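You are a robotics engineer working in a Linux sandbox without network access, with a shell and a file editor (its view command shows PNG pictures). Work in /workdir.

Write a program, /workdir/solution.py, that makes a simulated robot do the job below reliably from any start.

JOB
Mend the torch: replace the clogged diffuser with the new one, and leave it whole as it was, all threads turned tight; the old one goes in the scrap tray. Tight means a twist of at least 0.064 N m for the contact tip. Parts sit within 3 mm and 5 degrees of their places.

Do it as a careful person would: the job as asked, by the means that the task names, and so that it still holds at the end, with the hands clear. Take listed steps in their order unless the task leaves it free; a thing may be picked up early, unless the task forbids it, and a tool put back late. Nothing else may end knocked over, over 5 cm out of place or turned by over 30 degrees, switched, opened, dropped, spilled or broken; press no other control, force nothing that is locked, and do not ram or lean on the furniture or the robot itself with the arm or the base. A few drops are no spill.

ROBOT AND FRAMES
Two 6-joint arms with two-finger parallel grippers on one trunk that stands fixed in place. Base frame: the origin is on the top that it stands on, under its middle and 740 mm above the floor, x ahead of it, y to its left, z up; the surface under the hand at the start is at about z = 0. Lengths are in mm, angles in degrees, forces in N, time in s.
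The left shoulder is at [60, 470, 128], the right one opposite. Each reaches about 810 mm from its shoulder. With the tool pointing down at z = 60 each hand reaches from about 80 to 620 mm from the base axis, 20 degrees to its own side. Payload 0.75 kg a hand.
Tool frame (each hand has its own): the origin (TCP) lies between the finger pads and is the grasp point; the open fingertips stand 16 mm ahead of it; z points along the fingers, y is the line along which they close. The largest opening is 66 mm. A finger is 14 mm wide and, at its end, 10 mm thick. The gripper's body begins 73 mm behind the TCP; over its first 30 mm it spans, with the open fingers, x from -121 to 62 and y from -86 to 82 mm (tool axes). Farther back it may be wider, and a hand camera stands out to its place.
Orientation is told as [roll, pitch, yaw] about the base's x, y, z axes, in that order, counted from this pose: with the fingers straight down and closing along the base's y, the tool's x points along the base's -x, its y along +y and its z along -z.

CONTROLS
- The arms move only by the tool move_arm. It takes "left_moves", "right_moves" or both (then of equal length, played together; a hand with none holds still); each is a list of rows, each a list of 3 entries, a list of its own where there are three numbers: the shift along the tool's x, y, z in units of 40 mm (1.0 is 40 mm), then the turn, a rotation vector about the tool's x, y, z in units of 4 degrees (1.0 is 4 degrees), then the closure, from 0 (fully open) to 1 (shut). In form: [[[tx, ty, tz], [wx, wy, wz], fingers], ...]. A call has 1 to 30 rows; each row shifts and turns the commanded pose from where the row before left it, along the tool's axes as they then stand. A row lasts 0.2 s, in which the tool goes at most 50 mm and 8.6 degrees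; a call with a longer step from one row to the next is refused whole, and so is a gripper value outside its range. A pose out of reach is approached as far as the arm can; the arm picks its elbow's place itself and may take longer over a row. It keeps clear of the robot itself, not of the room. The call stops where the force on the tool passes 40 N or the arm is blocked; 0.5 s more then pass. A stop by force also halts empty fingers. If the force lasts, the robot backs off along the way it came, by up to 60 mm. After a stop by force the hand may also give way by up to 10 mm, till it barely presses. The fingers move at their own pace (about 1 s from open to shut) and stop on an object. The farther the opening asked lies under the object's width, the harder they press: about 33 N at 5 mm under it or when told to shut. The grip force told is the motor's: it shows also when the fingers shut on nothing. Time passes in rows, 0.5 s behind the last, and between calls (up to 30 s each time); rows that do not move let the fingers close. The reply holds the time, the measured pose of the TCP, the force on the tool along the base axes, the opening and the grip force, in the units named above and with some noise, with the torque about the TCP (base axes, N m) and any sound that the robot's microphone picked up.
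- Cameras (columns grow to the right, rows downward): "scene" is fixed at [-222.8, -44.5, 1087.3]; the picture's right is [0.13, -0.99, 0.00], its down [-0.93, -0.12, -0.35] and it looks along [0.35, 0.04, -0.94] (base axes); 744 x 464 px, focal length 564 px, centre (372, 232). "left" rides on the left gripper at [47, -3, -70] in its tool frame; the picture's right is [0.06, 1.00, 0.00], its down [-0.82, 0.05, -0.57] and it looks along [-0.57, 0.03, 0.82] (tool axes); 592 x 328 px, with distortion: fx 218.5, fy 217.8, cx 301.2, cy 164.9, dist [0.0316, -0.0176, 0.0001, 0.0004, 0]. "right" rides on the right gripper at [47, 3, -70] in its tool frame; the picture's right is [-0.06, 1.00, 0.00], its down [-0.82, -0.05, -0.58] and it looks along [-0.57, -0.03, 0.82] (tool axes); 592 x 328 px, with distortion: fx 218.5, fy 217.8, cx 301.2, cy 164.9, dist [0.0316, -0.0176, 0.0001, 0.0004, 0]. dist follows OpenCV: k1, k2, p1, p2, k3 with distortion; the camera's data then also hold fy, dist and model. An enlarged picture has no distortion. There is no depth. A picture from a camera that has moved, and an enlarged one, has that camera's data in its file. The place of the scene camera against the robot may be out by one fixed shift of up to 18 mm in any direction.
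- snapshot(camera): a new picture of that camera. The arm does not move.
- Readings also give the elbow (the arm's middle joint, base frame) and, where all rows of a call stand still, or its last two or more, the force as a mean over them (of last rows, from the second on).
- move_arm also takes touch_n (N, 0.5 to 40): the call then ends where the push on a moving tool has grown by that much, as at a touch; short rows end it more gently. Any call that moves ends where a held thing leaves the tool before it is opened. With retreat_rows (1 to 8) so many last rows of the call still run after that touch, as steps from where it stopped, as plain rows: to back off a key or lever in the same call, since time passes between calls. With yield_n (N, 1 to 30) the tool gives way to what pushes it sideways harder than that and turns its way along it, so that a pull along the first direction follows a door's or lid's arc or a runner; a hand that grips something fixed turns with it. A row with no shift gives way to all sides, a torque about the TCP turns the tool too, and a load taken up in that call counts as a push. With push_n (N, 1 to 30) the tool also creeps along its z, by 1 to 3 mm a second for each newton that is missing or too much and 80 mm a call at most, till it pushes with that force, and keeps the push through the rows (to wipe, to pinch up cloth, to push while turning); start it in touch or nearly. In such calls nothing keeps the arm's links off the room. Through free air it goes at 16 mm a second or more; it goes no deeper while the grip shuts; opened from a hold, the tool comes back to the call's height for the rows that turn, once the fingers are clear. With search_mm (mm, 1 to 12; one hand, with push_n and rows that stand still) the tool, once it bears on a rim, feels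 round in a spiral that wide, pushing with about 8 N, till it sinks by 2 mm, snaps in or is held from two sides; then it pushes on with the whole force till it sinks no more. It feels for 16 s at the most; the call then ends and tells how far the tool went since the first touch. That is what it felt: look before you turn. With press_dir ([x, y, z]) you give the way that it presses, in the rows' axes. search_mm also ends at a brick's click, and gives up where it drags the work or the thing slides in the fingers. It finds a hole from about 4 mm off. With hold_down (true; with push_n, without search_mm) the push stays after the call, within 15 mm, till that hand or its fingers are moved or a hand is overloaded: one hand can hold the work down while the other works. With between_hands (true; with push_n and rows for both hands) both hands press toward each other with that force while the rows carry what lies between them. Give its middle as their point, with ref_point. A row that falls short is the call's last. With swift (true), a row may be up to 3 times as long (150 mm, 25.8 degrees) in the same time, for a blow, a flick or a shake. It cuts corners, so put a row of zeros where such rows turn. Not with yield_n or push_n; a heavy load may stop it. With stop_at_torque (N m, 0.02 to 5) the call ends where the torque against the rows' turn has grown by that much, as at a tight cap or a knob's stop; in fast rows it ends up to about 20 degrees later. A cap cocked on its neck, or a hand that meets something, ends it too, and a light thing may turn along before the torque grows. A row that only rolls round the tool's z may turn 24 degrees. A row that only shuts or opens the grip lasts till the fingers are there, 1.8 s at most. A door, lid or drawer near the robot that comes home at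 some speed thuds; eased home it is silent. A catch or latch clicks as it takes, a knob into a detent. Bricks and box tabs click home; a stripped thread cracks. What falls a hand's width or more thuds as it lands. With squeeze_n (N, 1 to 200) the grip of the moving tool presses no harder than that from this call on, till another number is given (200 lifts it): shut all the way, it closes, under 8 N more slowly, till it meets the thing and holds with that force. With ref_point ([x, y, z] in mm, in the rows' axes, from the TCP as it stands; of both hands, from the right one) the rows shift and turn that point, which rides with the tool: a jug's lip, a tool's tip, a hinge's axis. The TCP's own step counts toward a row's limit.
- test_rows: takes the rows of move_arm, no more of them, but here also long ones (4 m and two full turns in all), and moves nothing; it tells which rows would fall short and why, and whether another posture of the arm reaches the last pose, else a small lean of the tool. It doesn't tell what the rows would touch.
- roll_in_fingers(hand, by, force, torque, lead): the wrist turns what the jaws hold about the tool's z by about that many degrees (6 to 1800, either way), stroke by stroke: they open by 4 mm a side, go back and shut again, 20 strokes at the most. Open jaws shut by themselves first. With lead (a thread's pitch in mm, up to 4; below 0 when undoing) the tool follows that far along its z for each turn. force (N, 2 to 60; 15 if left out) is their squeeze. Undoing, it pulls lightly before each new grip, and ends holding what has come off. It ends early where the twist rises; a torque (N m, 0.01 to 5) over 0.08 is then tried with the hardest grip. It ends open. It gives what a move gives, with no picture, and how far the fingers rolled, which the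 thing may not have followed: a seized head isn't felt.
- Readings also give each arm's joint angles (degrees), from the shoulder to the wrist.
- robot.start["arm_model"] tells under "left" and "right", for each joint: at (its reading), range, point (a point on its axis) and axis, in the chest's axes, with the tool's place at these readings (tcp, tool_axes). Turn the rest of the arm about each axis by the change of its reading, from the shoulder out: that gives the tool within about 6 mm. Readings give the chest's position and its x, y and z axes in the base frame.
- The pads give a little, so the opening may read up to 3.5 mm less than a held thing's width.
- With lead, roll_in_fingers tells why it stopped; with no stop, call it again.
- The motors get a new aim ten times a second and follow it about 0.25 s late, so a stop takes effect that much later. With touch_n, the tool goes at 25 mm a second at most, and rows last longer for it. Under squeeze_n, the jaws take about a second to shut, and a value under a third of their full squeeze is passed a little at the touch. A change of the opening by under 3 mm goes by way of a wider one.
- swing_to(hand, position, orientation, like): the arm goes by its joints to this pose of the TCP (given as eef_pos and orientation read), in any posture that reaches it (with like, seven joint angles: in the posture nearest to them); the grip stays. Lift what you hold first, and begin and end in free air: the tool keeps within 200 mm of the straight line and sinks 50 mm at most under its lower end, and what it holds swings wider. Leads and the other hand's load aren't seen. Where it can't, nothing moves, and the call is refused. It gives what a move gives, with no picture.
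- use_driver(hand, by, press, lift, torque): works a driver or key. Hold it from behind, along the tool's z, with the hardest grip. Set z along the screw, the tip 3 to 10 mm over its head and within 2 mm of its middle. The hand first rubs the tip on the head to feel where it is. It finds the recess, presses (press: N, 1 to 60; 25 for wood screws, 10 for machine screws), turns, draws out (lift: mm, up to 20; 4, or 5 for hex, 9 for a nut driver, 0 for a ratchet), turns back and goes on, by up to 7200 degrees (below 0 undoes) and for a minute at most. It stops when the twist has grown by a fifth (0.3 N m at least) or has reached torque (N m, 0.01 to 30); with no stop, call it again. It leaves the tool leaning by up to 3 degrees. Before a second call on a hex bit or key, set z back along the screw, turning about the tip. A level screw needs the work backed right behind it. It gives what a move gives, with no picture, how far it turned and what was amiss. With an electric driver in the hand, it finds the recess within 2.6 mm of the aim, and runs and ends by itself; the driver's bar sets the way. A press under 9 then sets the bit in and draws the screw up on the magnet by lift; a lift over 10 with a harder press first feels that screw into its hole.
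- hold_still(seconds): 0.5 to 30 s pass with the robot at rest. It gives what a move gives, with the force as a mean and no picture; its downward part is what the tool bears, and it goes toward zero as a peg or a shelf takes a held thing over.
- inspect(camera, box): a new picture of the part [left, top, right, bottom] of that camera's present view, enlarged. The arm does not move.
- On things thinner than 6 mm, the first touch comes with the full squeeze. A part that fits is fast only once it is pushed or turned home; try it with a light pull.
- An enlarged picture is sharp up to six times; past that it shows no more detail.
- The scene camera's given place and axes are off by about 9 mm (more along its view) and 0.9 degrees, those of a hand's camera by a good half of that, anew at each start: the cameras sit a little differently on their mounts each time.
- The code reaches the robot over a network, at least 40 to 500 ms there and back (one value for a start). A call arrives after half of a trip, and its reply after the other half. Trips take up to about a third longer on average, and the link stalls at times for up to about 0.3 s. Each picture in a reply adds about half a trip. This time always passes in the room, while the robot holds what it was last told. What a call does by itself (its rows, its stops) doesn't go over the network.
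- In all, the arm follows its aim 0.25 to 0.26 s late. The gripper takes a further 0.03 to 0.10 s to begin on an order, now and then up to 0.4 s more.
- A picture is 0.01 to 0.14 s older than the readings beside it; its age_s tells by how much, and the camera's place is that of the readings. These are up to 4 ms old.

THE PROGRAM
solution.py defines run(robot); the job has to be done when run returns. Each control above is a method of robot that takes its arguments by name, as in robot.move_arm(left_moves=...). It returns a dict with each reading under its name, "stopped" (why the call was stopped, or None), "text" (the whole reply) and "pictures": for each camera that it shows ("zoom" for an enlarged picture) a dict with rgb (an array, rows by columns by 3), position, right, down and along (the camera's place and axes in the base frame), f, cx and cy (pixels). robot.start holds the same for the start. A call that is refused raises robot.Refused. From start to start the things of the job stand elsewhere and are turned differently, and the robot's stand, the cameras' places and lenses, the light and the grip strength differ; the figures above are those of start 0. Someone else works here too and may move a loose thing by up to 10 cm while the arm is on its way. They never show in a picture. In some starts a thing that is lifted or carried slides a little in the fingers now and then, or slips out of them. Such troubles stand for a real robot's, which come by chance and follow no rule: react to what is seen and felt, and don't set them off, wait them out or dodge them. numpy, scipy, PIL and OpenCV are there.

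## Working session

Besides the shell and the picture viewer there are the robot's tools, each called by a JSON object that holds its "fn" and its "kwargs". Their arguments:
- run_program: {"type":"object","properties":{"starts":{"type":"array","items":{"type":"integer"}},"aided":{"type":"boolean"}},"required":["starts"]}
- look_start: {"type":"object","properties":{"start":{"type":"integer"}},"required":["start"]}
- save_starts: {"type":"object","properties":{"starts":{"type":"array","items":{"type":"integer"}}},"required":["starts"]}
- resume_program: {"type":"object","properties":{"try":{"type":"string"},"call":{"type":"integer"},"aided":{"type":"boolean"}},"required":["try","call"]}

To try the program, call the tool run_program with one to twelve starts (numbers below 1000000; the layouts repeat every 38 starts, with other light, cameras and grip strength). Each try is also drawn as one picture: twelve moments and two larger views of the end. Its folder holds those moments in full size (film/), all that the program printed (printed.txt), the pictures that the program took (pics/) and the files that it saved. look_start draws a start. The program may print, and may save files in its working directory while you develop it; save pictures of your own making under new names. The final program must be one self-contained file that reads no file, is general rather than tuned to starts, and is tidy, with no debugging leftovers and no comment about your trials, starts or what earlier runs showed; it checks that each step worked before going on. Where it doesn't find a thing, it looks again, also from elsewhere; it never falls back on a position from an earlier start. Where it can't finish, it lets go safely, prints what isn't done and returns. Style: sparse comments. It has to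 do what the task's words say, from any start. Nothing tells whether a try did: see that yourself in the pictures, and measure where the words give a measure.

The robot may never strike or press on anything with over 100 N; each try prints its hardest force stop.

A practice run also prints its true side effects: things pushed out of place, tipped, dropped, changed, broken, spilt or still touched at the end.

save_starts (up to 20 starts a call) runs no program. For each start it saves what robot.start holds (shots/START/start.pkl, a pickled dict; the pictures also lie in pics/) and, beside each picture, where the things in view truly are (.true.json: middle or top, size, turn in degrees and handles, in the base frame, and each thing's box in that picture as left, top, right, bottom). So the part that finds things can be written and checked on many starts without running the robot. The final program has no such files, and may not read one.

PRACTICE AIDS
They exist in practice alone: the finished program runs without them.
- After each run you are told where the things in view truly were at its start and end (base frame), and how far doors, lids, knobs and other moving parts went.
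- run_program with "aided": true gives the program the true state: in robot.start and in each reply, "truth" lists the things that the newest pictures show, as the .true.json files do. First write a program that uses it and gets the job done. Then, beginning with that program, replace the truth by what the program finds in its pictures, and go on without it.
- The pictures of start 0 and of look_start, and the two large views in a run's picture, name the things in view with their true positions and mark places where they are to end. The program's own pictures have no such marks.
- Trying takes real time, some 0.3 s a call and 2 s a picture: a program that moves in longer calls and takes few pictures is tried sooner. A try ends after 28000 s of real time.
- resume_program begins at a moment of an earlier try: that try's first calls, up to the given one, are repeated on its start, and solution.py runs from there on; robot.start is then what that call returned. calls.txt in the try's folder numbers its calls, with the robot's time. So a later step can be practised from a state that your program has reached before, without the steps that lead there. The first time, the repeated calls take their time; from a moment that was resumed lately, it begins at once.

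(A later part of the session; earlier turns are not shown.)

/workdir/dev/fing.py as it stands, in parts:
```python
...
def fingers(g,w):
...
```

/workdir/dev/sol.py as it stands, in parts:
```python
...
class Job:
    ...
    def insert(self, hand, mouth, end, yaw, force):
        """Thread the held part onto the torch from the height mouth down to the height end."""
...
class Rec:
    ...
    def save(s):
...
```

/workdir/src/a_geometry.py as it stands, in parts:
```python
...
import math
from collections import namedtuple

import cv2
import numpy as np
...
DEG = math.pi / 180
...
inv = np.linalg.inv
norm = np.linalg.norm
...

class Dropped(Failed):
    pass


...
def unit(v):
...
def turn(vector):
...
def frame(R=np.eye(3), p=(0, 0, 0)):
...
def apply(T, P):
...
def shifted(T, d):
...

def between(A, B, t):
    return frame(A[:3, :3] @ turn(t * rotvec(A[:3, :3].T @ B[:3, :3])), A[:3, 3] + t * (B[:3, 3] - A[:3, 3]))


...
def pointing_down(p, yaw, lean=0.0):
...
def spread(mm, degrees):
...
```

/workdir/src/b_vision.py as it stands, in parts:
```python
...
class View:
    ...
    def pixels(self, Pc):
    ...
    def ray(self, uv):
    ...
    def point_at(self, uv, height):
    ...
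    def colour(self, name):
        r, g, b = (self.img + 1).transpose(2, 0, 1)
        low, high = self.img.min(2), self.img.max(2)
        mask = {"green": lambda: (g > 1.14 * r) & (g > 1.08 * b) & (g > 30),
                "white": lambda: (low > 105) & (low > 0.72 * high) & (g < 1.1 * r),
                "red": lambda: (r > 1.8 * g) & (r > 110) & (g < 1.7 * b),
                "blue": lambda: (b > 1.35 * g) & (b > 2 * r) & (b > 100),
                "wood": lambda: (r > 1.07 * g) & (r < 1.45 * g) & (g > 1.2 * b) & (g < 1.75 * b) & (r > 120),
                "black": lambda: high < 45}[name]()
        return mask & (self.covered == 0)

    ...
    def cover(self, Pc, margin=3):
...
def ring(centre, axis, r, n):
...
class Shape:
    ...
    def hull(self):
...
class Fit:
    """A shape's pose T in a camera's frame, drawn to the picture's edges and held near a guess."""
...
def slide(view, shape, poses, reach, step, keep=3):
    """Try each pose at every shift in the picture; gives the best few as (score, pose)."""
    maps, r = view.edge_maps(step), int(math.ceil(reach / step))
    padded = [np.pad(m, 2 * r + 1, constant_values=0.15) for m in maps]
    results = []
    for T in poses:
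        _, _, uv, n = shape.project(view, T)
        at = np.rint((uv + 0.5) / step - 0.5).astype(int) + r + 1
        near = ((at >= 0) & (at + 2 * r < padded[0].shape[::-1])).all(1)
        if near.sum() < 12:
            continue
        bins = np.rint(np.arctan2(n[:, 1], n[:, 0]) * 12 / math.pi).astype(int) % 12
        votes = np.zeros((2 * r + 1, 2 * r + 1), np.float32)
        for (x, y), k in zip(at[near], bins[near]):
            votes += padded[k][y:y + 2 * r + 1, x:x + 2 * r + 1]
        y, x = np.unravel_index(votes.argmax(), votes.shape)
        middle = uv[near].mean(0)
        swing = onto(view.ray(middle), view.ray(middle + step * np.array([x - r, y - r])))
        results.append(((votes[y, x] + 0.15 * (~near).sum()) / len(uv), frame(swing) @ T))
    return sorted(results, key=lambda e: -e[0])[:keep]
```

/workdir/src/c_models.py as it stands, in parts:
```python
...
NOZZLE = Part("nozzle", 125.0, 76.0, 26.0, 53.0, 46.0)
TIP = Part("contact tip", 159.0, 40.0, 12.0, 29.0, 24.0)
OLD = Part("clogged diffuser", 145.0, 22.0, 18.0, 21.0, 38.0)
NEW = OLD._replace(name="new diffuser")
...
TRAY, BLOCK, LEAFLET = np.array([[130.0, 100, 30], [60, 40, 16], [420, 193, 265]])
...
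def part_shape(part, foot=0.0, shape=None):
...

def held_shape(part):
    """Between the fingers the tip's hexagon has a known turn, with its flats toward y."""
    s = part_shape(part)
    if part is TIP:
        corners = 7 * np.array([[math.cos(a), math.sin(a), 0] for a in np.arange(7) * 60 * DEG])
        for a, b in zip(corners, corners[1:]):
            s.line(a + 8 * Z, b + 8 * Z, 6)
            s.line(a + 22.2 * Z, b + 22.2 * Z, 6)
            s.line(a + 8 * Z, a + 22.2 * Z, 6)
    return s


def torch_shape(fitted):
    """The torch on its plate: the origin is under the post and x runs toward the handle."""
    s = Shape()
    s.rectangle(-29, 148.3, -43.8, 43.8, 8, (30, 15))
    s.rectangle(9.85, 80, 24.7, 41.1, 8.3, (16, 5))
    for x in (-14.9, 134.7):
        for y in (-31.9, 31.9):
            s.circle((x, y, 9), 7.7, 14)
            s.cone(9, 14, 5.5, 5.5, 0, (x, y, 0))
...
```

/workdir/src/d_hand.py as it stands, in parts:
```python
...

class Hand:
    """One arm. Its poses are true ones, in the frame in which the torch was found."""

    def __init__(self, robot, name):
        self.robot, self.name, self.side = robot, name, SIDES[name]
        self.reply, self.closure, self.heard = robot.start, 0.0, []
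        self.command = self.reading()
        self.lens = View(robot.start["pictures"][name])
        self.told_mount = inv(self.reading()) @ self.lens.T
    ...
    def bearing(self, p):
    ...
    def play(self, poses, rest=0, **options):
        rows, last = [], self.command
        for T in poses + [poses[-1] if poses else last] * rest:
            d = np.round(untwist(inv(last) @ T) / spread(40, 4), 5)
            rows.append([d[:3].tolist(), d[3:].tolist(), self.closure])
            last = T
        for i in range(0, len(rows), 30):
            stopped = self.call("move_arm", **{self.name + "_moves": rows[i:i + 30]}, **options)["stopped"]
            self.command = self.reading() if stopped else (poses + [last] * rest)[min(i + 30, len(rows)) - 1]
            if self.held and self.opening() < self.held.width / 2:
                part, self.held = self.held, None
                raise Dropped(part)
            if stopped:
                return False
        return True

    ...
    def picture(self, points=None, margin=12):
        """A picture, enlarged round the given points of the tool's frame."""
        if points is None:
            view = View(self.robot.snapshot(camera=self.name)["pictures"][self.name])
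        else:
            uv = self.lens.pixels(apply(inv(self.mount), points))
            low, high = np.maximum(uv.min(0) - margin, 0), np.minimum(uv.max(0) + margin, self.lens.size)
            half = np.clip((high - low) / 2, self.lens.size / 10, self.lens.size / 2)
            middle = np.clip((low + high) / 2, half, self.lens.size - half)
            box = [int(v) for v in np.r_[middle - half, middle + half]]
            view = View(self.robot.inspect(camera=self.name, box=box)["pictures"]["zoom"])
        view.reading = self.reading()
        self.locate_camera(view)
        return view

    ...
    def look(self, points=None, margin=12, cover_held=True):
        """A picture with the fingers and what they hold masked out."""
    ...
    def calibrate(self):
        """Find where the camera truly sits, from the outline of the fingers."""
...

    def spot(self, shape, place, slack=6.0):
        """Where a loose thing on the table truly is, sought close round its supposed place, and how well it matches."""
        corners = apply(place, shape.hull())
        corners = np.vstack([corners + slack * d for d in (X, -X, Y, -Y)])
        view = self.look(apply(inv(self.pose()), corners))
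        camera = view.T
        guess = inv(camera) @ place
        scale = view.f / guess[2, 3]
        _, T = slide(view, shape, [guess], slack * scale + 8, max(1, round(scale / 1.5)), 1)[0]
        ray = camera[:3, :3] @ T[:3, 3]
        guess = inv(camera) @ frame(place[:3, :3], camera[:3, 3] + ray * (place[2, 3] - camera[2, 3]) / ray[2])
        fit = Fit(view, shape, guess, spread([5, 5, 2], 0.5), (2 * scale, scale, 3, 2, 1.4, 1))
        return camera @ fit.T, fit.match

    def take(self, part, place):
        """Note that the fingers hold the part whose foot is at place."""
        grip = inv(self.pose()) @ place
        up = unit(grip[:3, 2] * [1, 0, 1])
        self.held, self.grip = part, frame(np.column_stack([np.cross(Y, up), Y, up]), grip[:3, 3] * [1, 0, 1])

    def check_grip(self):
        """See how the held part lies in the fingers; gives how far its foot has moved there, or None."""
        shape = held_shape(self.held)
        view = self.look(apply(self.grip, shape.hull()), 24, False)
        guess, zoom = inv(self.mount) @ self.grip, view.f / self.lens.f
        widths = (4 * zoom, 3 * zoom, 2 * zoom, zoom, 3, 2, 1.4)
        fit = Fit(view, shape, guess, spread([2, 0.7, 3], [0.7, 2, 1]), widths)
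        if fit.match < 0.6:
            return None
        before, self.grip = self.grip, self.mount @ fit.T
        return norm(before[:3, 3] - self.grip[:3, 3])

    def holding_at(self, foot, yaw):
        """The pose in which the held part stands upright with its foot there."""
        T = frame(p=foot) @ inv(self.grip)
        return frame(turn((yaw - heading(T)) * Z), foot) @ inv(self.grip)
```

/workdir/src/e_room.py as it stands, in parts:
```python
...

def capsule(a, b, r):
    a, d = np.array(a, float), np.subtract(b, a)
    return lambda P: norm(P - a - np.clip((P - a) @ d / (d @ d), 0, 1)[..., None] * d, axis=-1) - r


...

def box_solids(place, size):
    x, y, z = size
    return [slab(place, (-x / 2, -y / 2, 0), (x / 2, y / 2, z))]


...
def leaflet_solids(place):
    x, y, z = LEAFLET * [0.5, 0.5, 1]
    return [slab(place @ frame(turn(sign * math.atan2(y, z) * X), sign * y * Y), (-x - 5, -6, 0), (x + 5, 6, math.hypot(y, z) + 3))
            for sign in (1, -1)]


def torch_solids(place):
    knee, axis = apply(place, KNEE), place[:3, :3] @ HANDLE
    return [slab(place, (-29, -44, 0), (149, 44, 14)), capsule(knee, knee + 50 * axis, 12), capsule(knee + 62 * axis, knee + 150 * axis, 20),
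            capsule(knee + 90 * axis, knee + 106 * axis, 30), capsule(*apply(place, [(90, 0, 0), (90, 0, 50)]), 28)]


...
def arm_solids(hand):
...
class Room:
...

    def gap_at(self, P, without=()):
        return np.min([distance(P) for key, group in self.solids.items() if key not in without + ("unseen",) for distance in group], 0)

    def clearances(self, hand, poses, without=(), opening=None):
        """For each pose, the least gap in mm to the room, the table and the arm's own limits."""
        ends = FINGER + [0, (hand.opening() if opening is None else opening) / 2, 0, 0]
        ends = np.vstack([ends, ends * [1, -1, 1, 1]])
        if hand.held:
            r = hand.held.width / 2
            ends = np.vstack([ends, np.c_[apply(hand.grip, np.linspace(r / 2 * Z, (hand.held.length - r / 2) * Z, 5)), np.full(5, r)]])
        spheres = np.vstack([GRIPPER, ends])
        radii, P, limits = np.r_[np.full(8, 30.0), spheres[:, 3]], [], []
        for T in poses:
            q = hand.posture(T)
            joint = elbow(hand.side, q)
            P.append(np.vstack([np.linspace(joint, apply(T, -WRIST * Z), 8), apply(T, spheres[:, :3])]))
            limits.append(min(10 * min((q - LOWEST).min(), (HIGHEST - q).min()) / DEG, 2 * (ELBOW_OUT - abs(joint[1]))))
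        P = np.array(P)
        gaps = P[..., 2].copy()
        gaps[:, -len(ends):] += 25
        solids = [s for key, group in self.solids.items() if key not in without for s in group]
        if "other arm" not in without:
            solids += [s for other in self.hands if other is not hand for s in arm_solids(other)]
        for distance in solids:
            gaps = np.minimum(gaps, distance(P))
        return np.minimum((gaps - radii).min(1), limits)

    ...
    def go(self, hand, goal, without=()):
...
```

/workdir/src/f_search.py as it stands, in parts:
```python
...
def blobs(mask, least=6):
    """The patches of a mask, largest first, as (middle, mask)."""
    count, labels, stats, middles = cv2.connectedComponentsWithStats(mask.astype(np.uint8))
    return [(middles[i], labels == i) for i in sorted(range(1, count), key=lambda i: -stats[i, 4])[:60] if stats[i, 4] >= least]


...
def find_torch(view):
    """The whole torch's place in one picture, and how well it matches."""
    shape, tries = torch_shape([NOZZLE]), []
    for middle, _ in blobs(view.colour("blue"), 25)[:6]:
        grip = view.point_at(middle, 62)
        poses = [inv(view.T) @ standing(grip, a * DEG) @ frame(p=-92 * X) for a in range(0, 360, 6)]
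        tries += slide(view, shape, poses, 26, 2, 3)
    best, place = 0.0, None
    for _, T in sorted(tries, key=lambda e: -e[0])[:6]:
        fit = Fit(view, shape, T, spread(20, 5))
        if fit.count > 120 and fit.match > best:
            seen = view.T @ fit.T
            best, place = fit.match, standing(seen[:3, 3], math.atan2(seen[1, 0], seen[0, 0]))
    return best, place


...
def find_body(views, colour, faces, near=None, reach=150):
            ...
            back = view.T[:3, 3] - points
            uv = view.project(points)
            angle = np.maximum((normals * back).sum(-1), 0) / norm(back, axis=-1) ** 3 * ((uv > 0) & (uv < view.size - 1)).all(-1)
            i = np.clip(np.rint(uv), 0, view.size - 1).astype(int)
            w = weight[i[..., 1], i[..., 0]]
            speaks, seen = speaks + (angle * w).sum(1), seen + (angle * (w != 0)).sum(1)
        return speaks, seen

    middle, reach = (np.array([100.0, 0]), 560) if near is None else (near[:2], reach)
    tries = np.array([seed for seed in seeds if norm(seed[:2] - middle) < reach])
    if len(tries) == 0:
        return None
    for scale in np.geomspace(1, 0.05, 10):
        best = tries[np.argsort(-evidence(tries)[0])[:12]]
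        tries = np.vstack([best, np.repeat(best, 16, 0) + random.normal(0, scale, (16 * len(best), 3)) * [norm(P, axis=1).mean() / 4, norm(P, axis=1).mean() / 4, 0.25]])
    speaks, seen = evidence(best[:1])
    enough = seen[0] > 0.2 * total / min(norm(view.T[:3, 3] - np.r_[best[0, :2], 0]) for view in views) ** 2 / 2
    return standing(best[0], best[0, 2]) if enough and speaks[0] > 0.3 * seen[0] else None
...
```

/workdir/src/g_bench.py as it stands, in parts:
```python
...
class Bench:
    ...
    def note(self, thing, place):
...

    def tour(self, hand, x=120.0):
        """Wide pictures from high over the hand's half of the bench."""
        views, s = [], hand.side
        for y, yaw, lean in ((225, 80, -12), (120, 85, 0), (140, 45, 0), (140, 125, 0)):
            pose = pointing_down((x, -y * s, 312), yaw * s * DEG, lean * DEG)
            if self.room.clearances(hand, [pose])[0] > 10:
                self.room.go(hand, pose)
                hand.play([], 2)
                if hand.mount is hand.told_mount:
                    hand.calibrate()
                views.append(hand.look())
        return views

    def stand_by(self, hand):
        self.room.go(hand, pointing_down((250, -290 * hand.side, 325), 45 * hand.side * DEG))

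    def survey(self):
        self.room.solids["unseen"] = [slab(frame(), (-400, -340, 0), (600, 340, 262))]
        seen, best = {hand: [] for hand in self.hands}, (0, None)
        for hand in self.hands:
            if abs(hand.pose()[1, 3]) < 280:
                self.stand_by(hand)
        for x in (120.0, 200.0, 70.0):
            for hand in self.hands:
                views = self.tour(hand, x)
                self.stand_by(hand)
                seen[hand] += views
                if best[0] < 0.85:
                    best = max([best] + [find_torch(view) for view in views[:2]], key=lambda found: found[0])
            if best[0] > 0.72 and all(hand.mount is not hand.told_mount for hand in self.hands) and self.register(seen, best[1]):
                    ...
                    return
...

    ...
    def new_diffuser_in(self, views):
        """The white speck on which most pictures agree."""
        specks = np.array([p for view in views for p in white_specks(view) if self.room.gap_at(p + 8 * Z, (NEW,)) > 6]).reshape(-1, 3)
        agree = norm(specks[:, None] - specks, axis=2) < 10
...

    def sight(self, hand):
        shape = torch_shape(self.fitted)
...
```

View /workdir/pics/t.png

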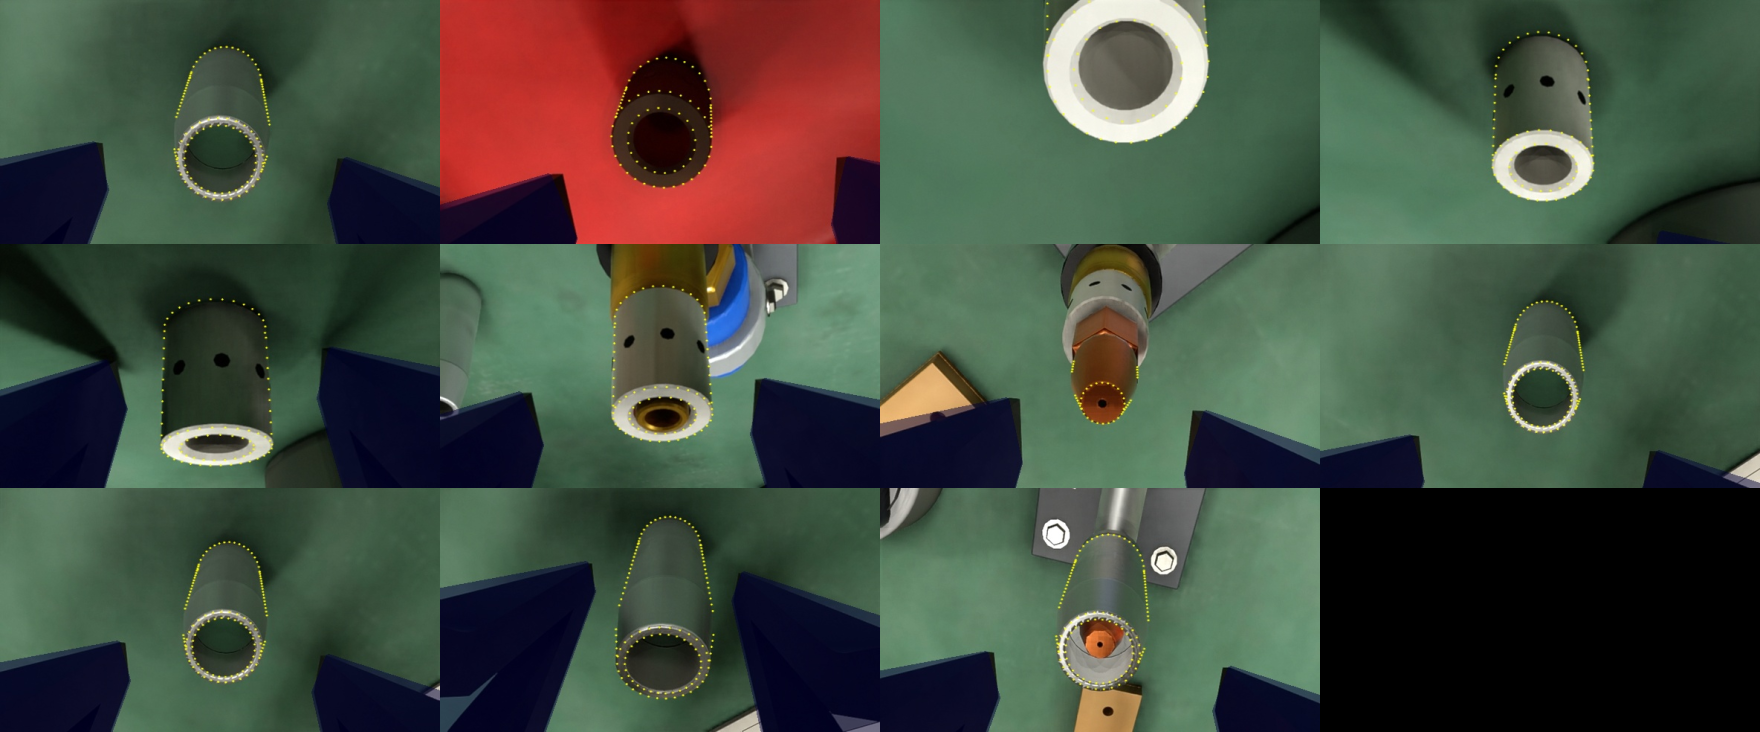

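```bash
cd /workdir && python3 - <<'E'
import sys; sys.path.insert(0,'dev')
from sv import *
# draw the obstacle model over a survey picture of start 1
from PIL import Image
im=Image.open('runs/024_start1/film.png'); print(im.size); im.resize((im.size[0]*2//3,im.size[1]*2//3)).save('pics/f.png')
E
```

```text
(1280, 1000)
```

```bash
cd /workdir && python3 - <<'E'
p='/workdir/src/e_room.py'; s=open(p).read()
a=s.index('def capsule('); b=s.index('def box_solids')
s=s[:a]+'''Solid = namedtuple("Solid", "distance corners")


def capsule(a, b, r):
    a, d = np.array(a, float), np.subtract(b, a)
    corners = [ring(end, unit(d), r, 10)[0] for end in (a - 0.6 * r * unit(d), b + 0.6 * r * unit(d))]
    return Solid(lambda P: norm(P - a - np.clip((P - a) @ d / (d @ d), 0, 1)[..., None] * d, axis=-1) - r, np.vstack(corners))


def slab(T, low, high):
    back = inv(T)

    def distance(P):
        P = apply(back, P)
        d = np.maximum(low - P, P - high)
        return norm(np.maximum(d, 0), axis=-1) + np.minimum(d.max(-1), 0)
    return Solid(distance, apply(T, list(product(*zip(low, high)))))


'''+s[b:]
s=s.replace('''        return np.min([distance(P) for key, group in self.solids.items() if key not in without + ("unseen",) for distance in group], 0)
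''','''        return np.min([solid.distance(P) for solid in self.obstacles(None, without)], 0)
''')
s=s.replace('''    def gap_at(''','''    def obstacles(self, hand, without=()):
        solids = [solid for key, group in self.solids.items() if key not in without for solid in group]
        if hand and "other arm" not in without:
            solids += [solid for other in self.hands if other is not hand for solid in arm_solids(other)]
        return solids

    def gap_at(''')
s=s.replace('''        solids = [s for key, group in self.solids.items() if key not in without for s in group]
        if "other arm" not in without:
            solids += [s for other in self.hands if other is not hand for s in arm_solids(other)]
        for distance in solids:
            gaps = np.minimum(gaps, distance(P))
''','''        for solid in self.obstacles(hand, without):
            gaps = np.minimum(gaps, solid.distance(P))
''')
s=s.replace("capsule(knee + 90 * axis, knee + 106 * axis, 30)","capsule(knee + 90 * axis, knee + 106 * axis, 26)").replace("knee + 150 * axis, 20)","knee + 150 * axis, 19)")
s=s.replace("(-x - 5, -6, 0), (x + 5, 6, math.hypot(y, z) + 3)","(-x - 5, -4, 0), (x + 5, 4, math.hypot(y, z) + 3)")
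open(p,'w').write(s)
p='/workdir/src/a_geometry.py'; s=open(p).read()
s=s.replace("from collections import namedtuple\n","from collections import namedtuple\nfrom itertools import product\n")
s=s.replace('''class Dropped(Failed):
    pass
''','''class Lost(Failed):
    """A part is not where it was thought to be, in the fingers or on the table."""

    def __init__(self, part):
        super().__init__(f"the {part.name} was lost")
        self.part = part
''')
s=s.replace('''def between(A''','''def backed(T, distance):
    return shifted(T, -distance * T[:3, 2])


def between(A''')
open(p,'w').write(s)

p='/workdir/src/c_models.py'; s=open(p).read()
s=s.replace('''def held_shape(part):
    """Between the fingers the tip's hexagon has a known turn, with its flats toward y."""''','''def loose_shape(part):
    """In the fingers or on the table, the tip's hexagon has its flats toward y."""''')
s=s.replace('''def torch_shape(''','''def upright(place):
    return place[2, 2] > 0.7


def middle(part, place):
    return apply(place, part.length / 2 * Z)


def resting(part, p, toward=None):
    """A part's place with its middle over the point p of the ground: standing, or lying with its foot toward that bearing."""
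    if toward is None:
        return frame(p=p)
    return frame(turn((toward - 90 * DEG) * Z) @ turn(90 * DEG * X), p + part.width / 2 * Z) @ frame(p=-part.length / 2 * Z)


def foot_bearing(place):
    return None if upright(place) else math.atan2(-place[1, 2], -place[0, 2])


def torch_shape(''')
open(p,'w').write(s)

p='/workdir/src/d_hand.py'; s=open(p).read()
s=s.replace("held_shape(","loose_shape(").replace("raise Dropped(part)","raise Lost(part)")
s=s.replace("middle = np.clip((low + high) / 2, half, self.lens.size - half)","centre = np.clip((low + high) / 2, half, self.lens.size - half)").replace("np.r_[middle - half, middle + half]","np.r_[centre - half, centre + half]")
a=s.index('    def spot(self'); b=s.index('    def take(self')
s=s[:a]+'''    def spot(self, part, places, slack):
        """Where a loose part truly rests, sought close round its supposed places; None if it is not there."""
        shape = loose_shape(part)
        corners = np.vstack([apply(place, shape.hull()) + slack * d for place in places for d in (X, -X, Y, -Y)])
        view = self.look(apply(inv(self.pose()), corners))
        scale = view.f / max(apply(inv(view.T), middle(part, places[0]))[2], 50)
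        tries = [(score, T, place) for place in places
                 for score, T in slide(view, shape, [inv(view.T) @ place], slack * scale + 8, max(1, round(scale / 1.5)))]
        best, found = 0.66, None
        for _, T, place in sorted(tries, key=lambda e: -e[0])[:4]:
            was = middle(part, place)
            place = shifted(place, view.point_at(view.pixels(middle(part, T)), was[2]) - was)
            doubt = spread([5, 5, 2], 0.5) if upright(place) else spread([5, 2, 5], [1, 8, 0.5])
            fit = Fit(view, shape, inv(view.T) @ place, doubt, (2 * scale, scale, 3, 2, 1.4, 1))
            if fit.match > best and fit.count > 40 and looks_like(part, view, fit.T):
                seen = view.T @ fit.T
                ground = was[2] - (part.length if upright(place) else part.width) / 2
                best, found = fit.match, resting(part, np.r_[middle(part, seen)[:2], ground], foot_bearing(seen))
        return found

'''+s[b:]
s=s.replace('''        if fit.match < 0.6:
            return None
        before, self.grip = self.grip, self.mount @ fit.T
        return norm(before[:3, 3] - self.grip[:3, 3])
''','''        if fit.match < 0.8:
            pivots = [inv(self.mount) @ frame(turn(a * DEG * Y), 8 * Z) @ frame(p=-8 * Z) @ self.grip for a in range(-40, 41, 5)]
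            for _, T in slide(view, shape, pivots, 30 * zoom, max(1, round(zoom / 1.5)), 4):
                fit = max(fit, Fit(view, shape, self.between_fingers(T), spread([3, 0.7, 3], [0.7, 4, 1]), widths[1:]), key=lambda f: f.match)
        if fit.match < 0.6:
            return None
        before, self.grip = self.grip, self.mount @ fit.T
        return norm(before[:3, 3] - self.grip[:3, 3])

    def between_fingers(self, T):
        """A pose of the held part, as the camera sees it, put back into the plane between the fingers."""
        grip = self.mount @ T
        up = unit(grip[:3, 2] * [1, 0, 1])
        return inv(self.mount) @ frame(np.column_stack([np.cross(Y, up), Y, up]), grip[:3, 3] * [1, 0, 1])
''')
a=s.index('    def take(self'); b=s.index('    def check_grip')
s=s[:a]+'''    def take(self, part, place):
        self.held, self.grip = part, between_fingers(inv(self.pose()) @ place)

'''+s[b:]
a=s.index('    def between_fingers'); b=s.index('    def holding_at')
s=s[:a]+s[b:]
s=s.replace("fit = max(fit, Fit(view, shape, self.between_fingers(T), spread([3, 0.7, 3], [0.7, 4, 1]), widths[1:]), key=lambda f: f.match)",
 "T = inv(self.mount) @ between_fingers(self.mount @ T)\n                fit = max(fit, Fit(view, shape, T, spread([3, 0.7, 3], [0.7, 4, 1]), widths[1:]), key=lambda f: f.match)")
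s=s.replace('''class Hand:''','''def between_fingers(grip):
    up = unit(grip[:3, 2] * [1, 0, 1])
    return frame(np.column_stack([np.cross(Y, up), Y, up]), grip[:3, 3] * [1, 0, 1])


def looks_like(part, view, T):
    """Whether the colours within a part's outline are its own."""
    mask = np.zeros(view.covered.shape, np.uint8)
    cv2.fillConvexPoly(mask, cv2.convexHull(view.pixels(apply(T, part_shape(part).hull())).astype(np.int32)), 1)
    r, g, b = view.img[(mask > 0) & (view.covered == 0)].T
    if len(r) < 50:
        return False
    light = np.percentile(np.minimum(g, b), 92) / np.median(view.img.max(2))
    return {TIP: np.mean(r > 1.3 * g) > 0.4, OLD: light < 0.55, NEW: light > 0.55, NOZZLE: light > 0.55}[part]


class Hand:''')
open(p,'w').write(s)

p='/workdir/src/g_bench.py'; s=open(p).read()
a=s.index('    def tour('); b=s.index('    def stand_by')
s=s[:a]+'''    def outlooks(self, hand, x=120.0):
        """Take the hand to places high over its half of the bench, one after the other."""
        for y, yaw, lean in ((225, 80, -12), (120, 85, 0), (140, 45, 0), (140, 125, 0)):
            pose = pointing_down((x, -y * hand.side, 312), yaw * hand.side * DEG, lean * DEG)
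            if self.room.clearances(hand, [pose])[0] > 10:
                self.room.go(hand, pose)
                hand.play([], 2)
                yield

    def tour(self, hand, x):
        views = []
        for _ in self.outlooks(hand, x):
            if hand.mount is hand.told_mount:
                hand.calibrate()
            views.append(hand.look())
        self.stand_by(hand)
        return views

'''+s[b:]
s=s.replace('''                views = self.tour(hand, x)
                self.stand_by(hand)
''','''                views = self.tour(hand, x)
''')
s=s.replace("self.room.gap_at(p + 8 * Z, (NEW,))",'self.room.gap_at(p + 8 * Z, (NEW, "unseen"))')
s=s.replace('''    def sight(self, hand):''','''    def ground(self, p):
        """The point of the table, or of the tray's floor or the torch's plate, under p."""
        for place, low, high, height in ((self.places["tray"], -TRAY / 2, TRAY / 2, 4), (self.torch, (-29, -44), (149, 44), 8)):
            local = apply(inv(place), p)[:2]
            if (local > low[:2]).all() and (local < high[:2]).all():
                return np.r_[p[:2], height]
        return np.r_[p[:2], 0]

    def in_tray(self, p):
        return self.ground(p)[2] == 4

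    def strays(self, hand, part):
        """Points at which the hand sees something on the table that is not accounted for."""
        view = hand.look()
        marked = {NEW: "white", TIP: "copper", NOZZLE: "white", OLD: "brown"}[part]
        own, green, plain = view.colour(marked), view.colour("green"), view.colour("green") | view.colour("red")
        table = np.zeros_like(view.covered)
        if green.any():
            cv2.fillConvexPoly(table, cv2.convexHull(cv2.findNonZero(cv2.erode(green.astype(np.uint8), np.ones((2, 2))))), 1)
        for solid in self.room.obstacles(hand, (part, "torch")):
            view.cover(apply(inv(view.T), solid.corners), 1)
        free = (table > 0) & (view.covered == 0)
        for solid in self.room.solids["torch"]:
            view.cover(apply(inv(view.T), solid.corners), 1)
        odd = cv2.morphologyEx(((table > 0) & (view.covered == 0) & ~plain).astype(np.uint8), cv2.MORPH_CLOSE, np.ones((3, 3)))
        points = []
        for mask in (odd, own & free):
            for centre, patch in blobs(mask, 5):
                p = view.point_at(centre, part.length / 2 if part is NOZZLE else 10)
                area = patch.sum() * (apply(inv(view.T), p)[2] / view.f) ** 2
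                if 30 < area < 3 * part.length * part.width and all(norm(p - other) > 15 for other in points):
                    points.append(p)
        return points

    def find(self, hand, part, near):
        """Whether the hand, from where it is, finds a loose part."""
        points = sorted(self.strays(hand, part), key=lambda p: norm(p - near) + 300 * (self.ground(p)[2] > 4))
        for p in points[:8]:
            bearings = [None] * (part is not TIP) + list(np.arange(0, 360 if part in (TIP, NOZZLE) else 180, 12) * DEG)
            place = hand.spot(part, [resting(part, self.ground(p), a) for a in bearings], 8 + part.length / 3)
            if place is not None:
                self.note(part, resting(part, self.ground(middle(part, place)), foot_bearing(place)))
                return True
        return False

    def sight(self, hand):''')
open(p,'w').write(s)
p='/workdir/src/b_vision.py'; s=open(p).read()
s=s.replace('''                "black": lambda''','''                "copper": lambda: (r > 1.4 * g) & (g > 1.35 * b) & (r > 80),
                "brown": lambda: (r > g) & (g > b) & (high < 90),
                "black": lambda''')
s=s.replace("middle = uv[near].mean(0)","centre = uv[near].mean(0)").replace("view.ray(middle), view.ray(middle +","view.ray(centre), view.ray(centre +")
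open(p,'w').write(s)
p='/workdir/src/f_search.py'; s=open(p).read()
s=s.replace("middles","centres").replace("for middle, ","for centre, ").replace("point_at(middle","point_at(centre").replace("as (middle, mask)","as (centre, mask)").replace("middle, reach = (np","centre, reach = (np").replace("seed[:2] - middle","seed[:2] - centre")
open(p,'w').write(s)
E
sed -n '/def grasp_on_table/,/def make_way/p' src/h_job.py | head -5
```

```text
    def grasp_on_table(self, hand, part, foot, leans=(0, 12, 24, 36, -12)):
        options = [(abs(a) / 16 + abs(lean) / 3, [pointing_down(foot + (part.grip + up) * Z, hand.bearing(foot) + a * DEG, lean * DEG) for up in (0, 30, 60)])
                   for lean in leans for a in range(-120, 121, 15)]
        return self.best_pose(hand, options, (part, "other arm"), part.opening)
```

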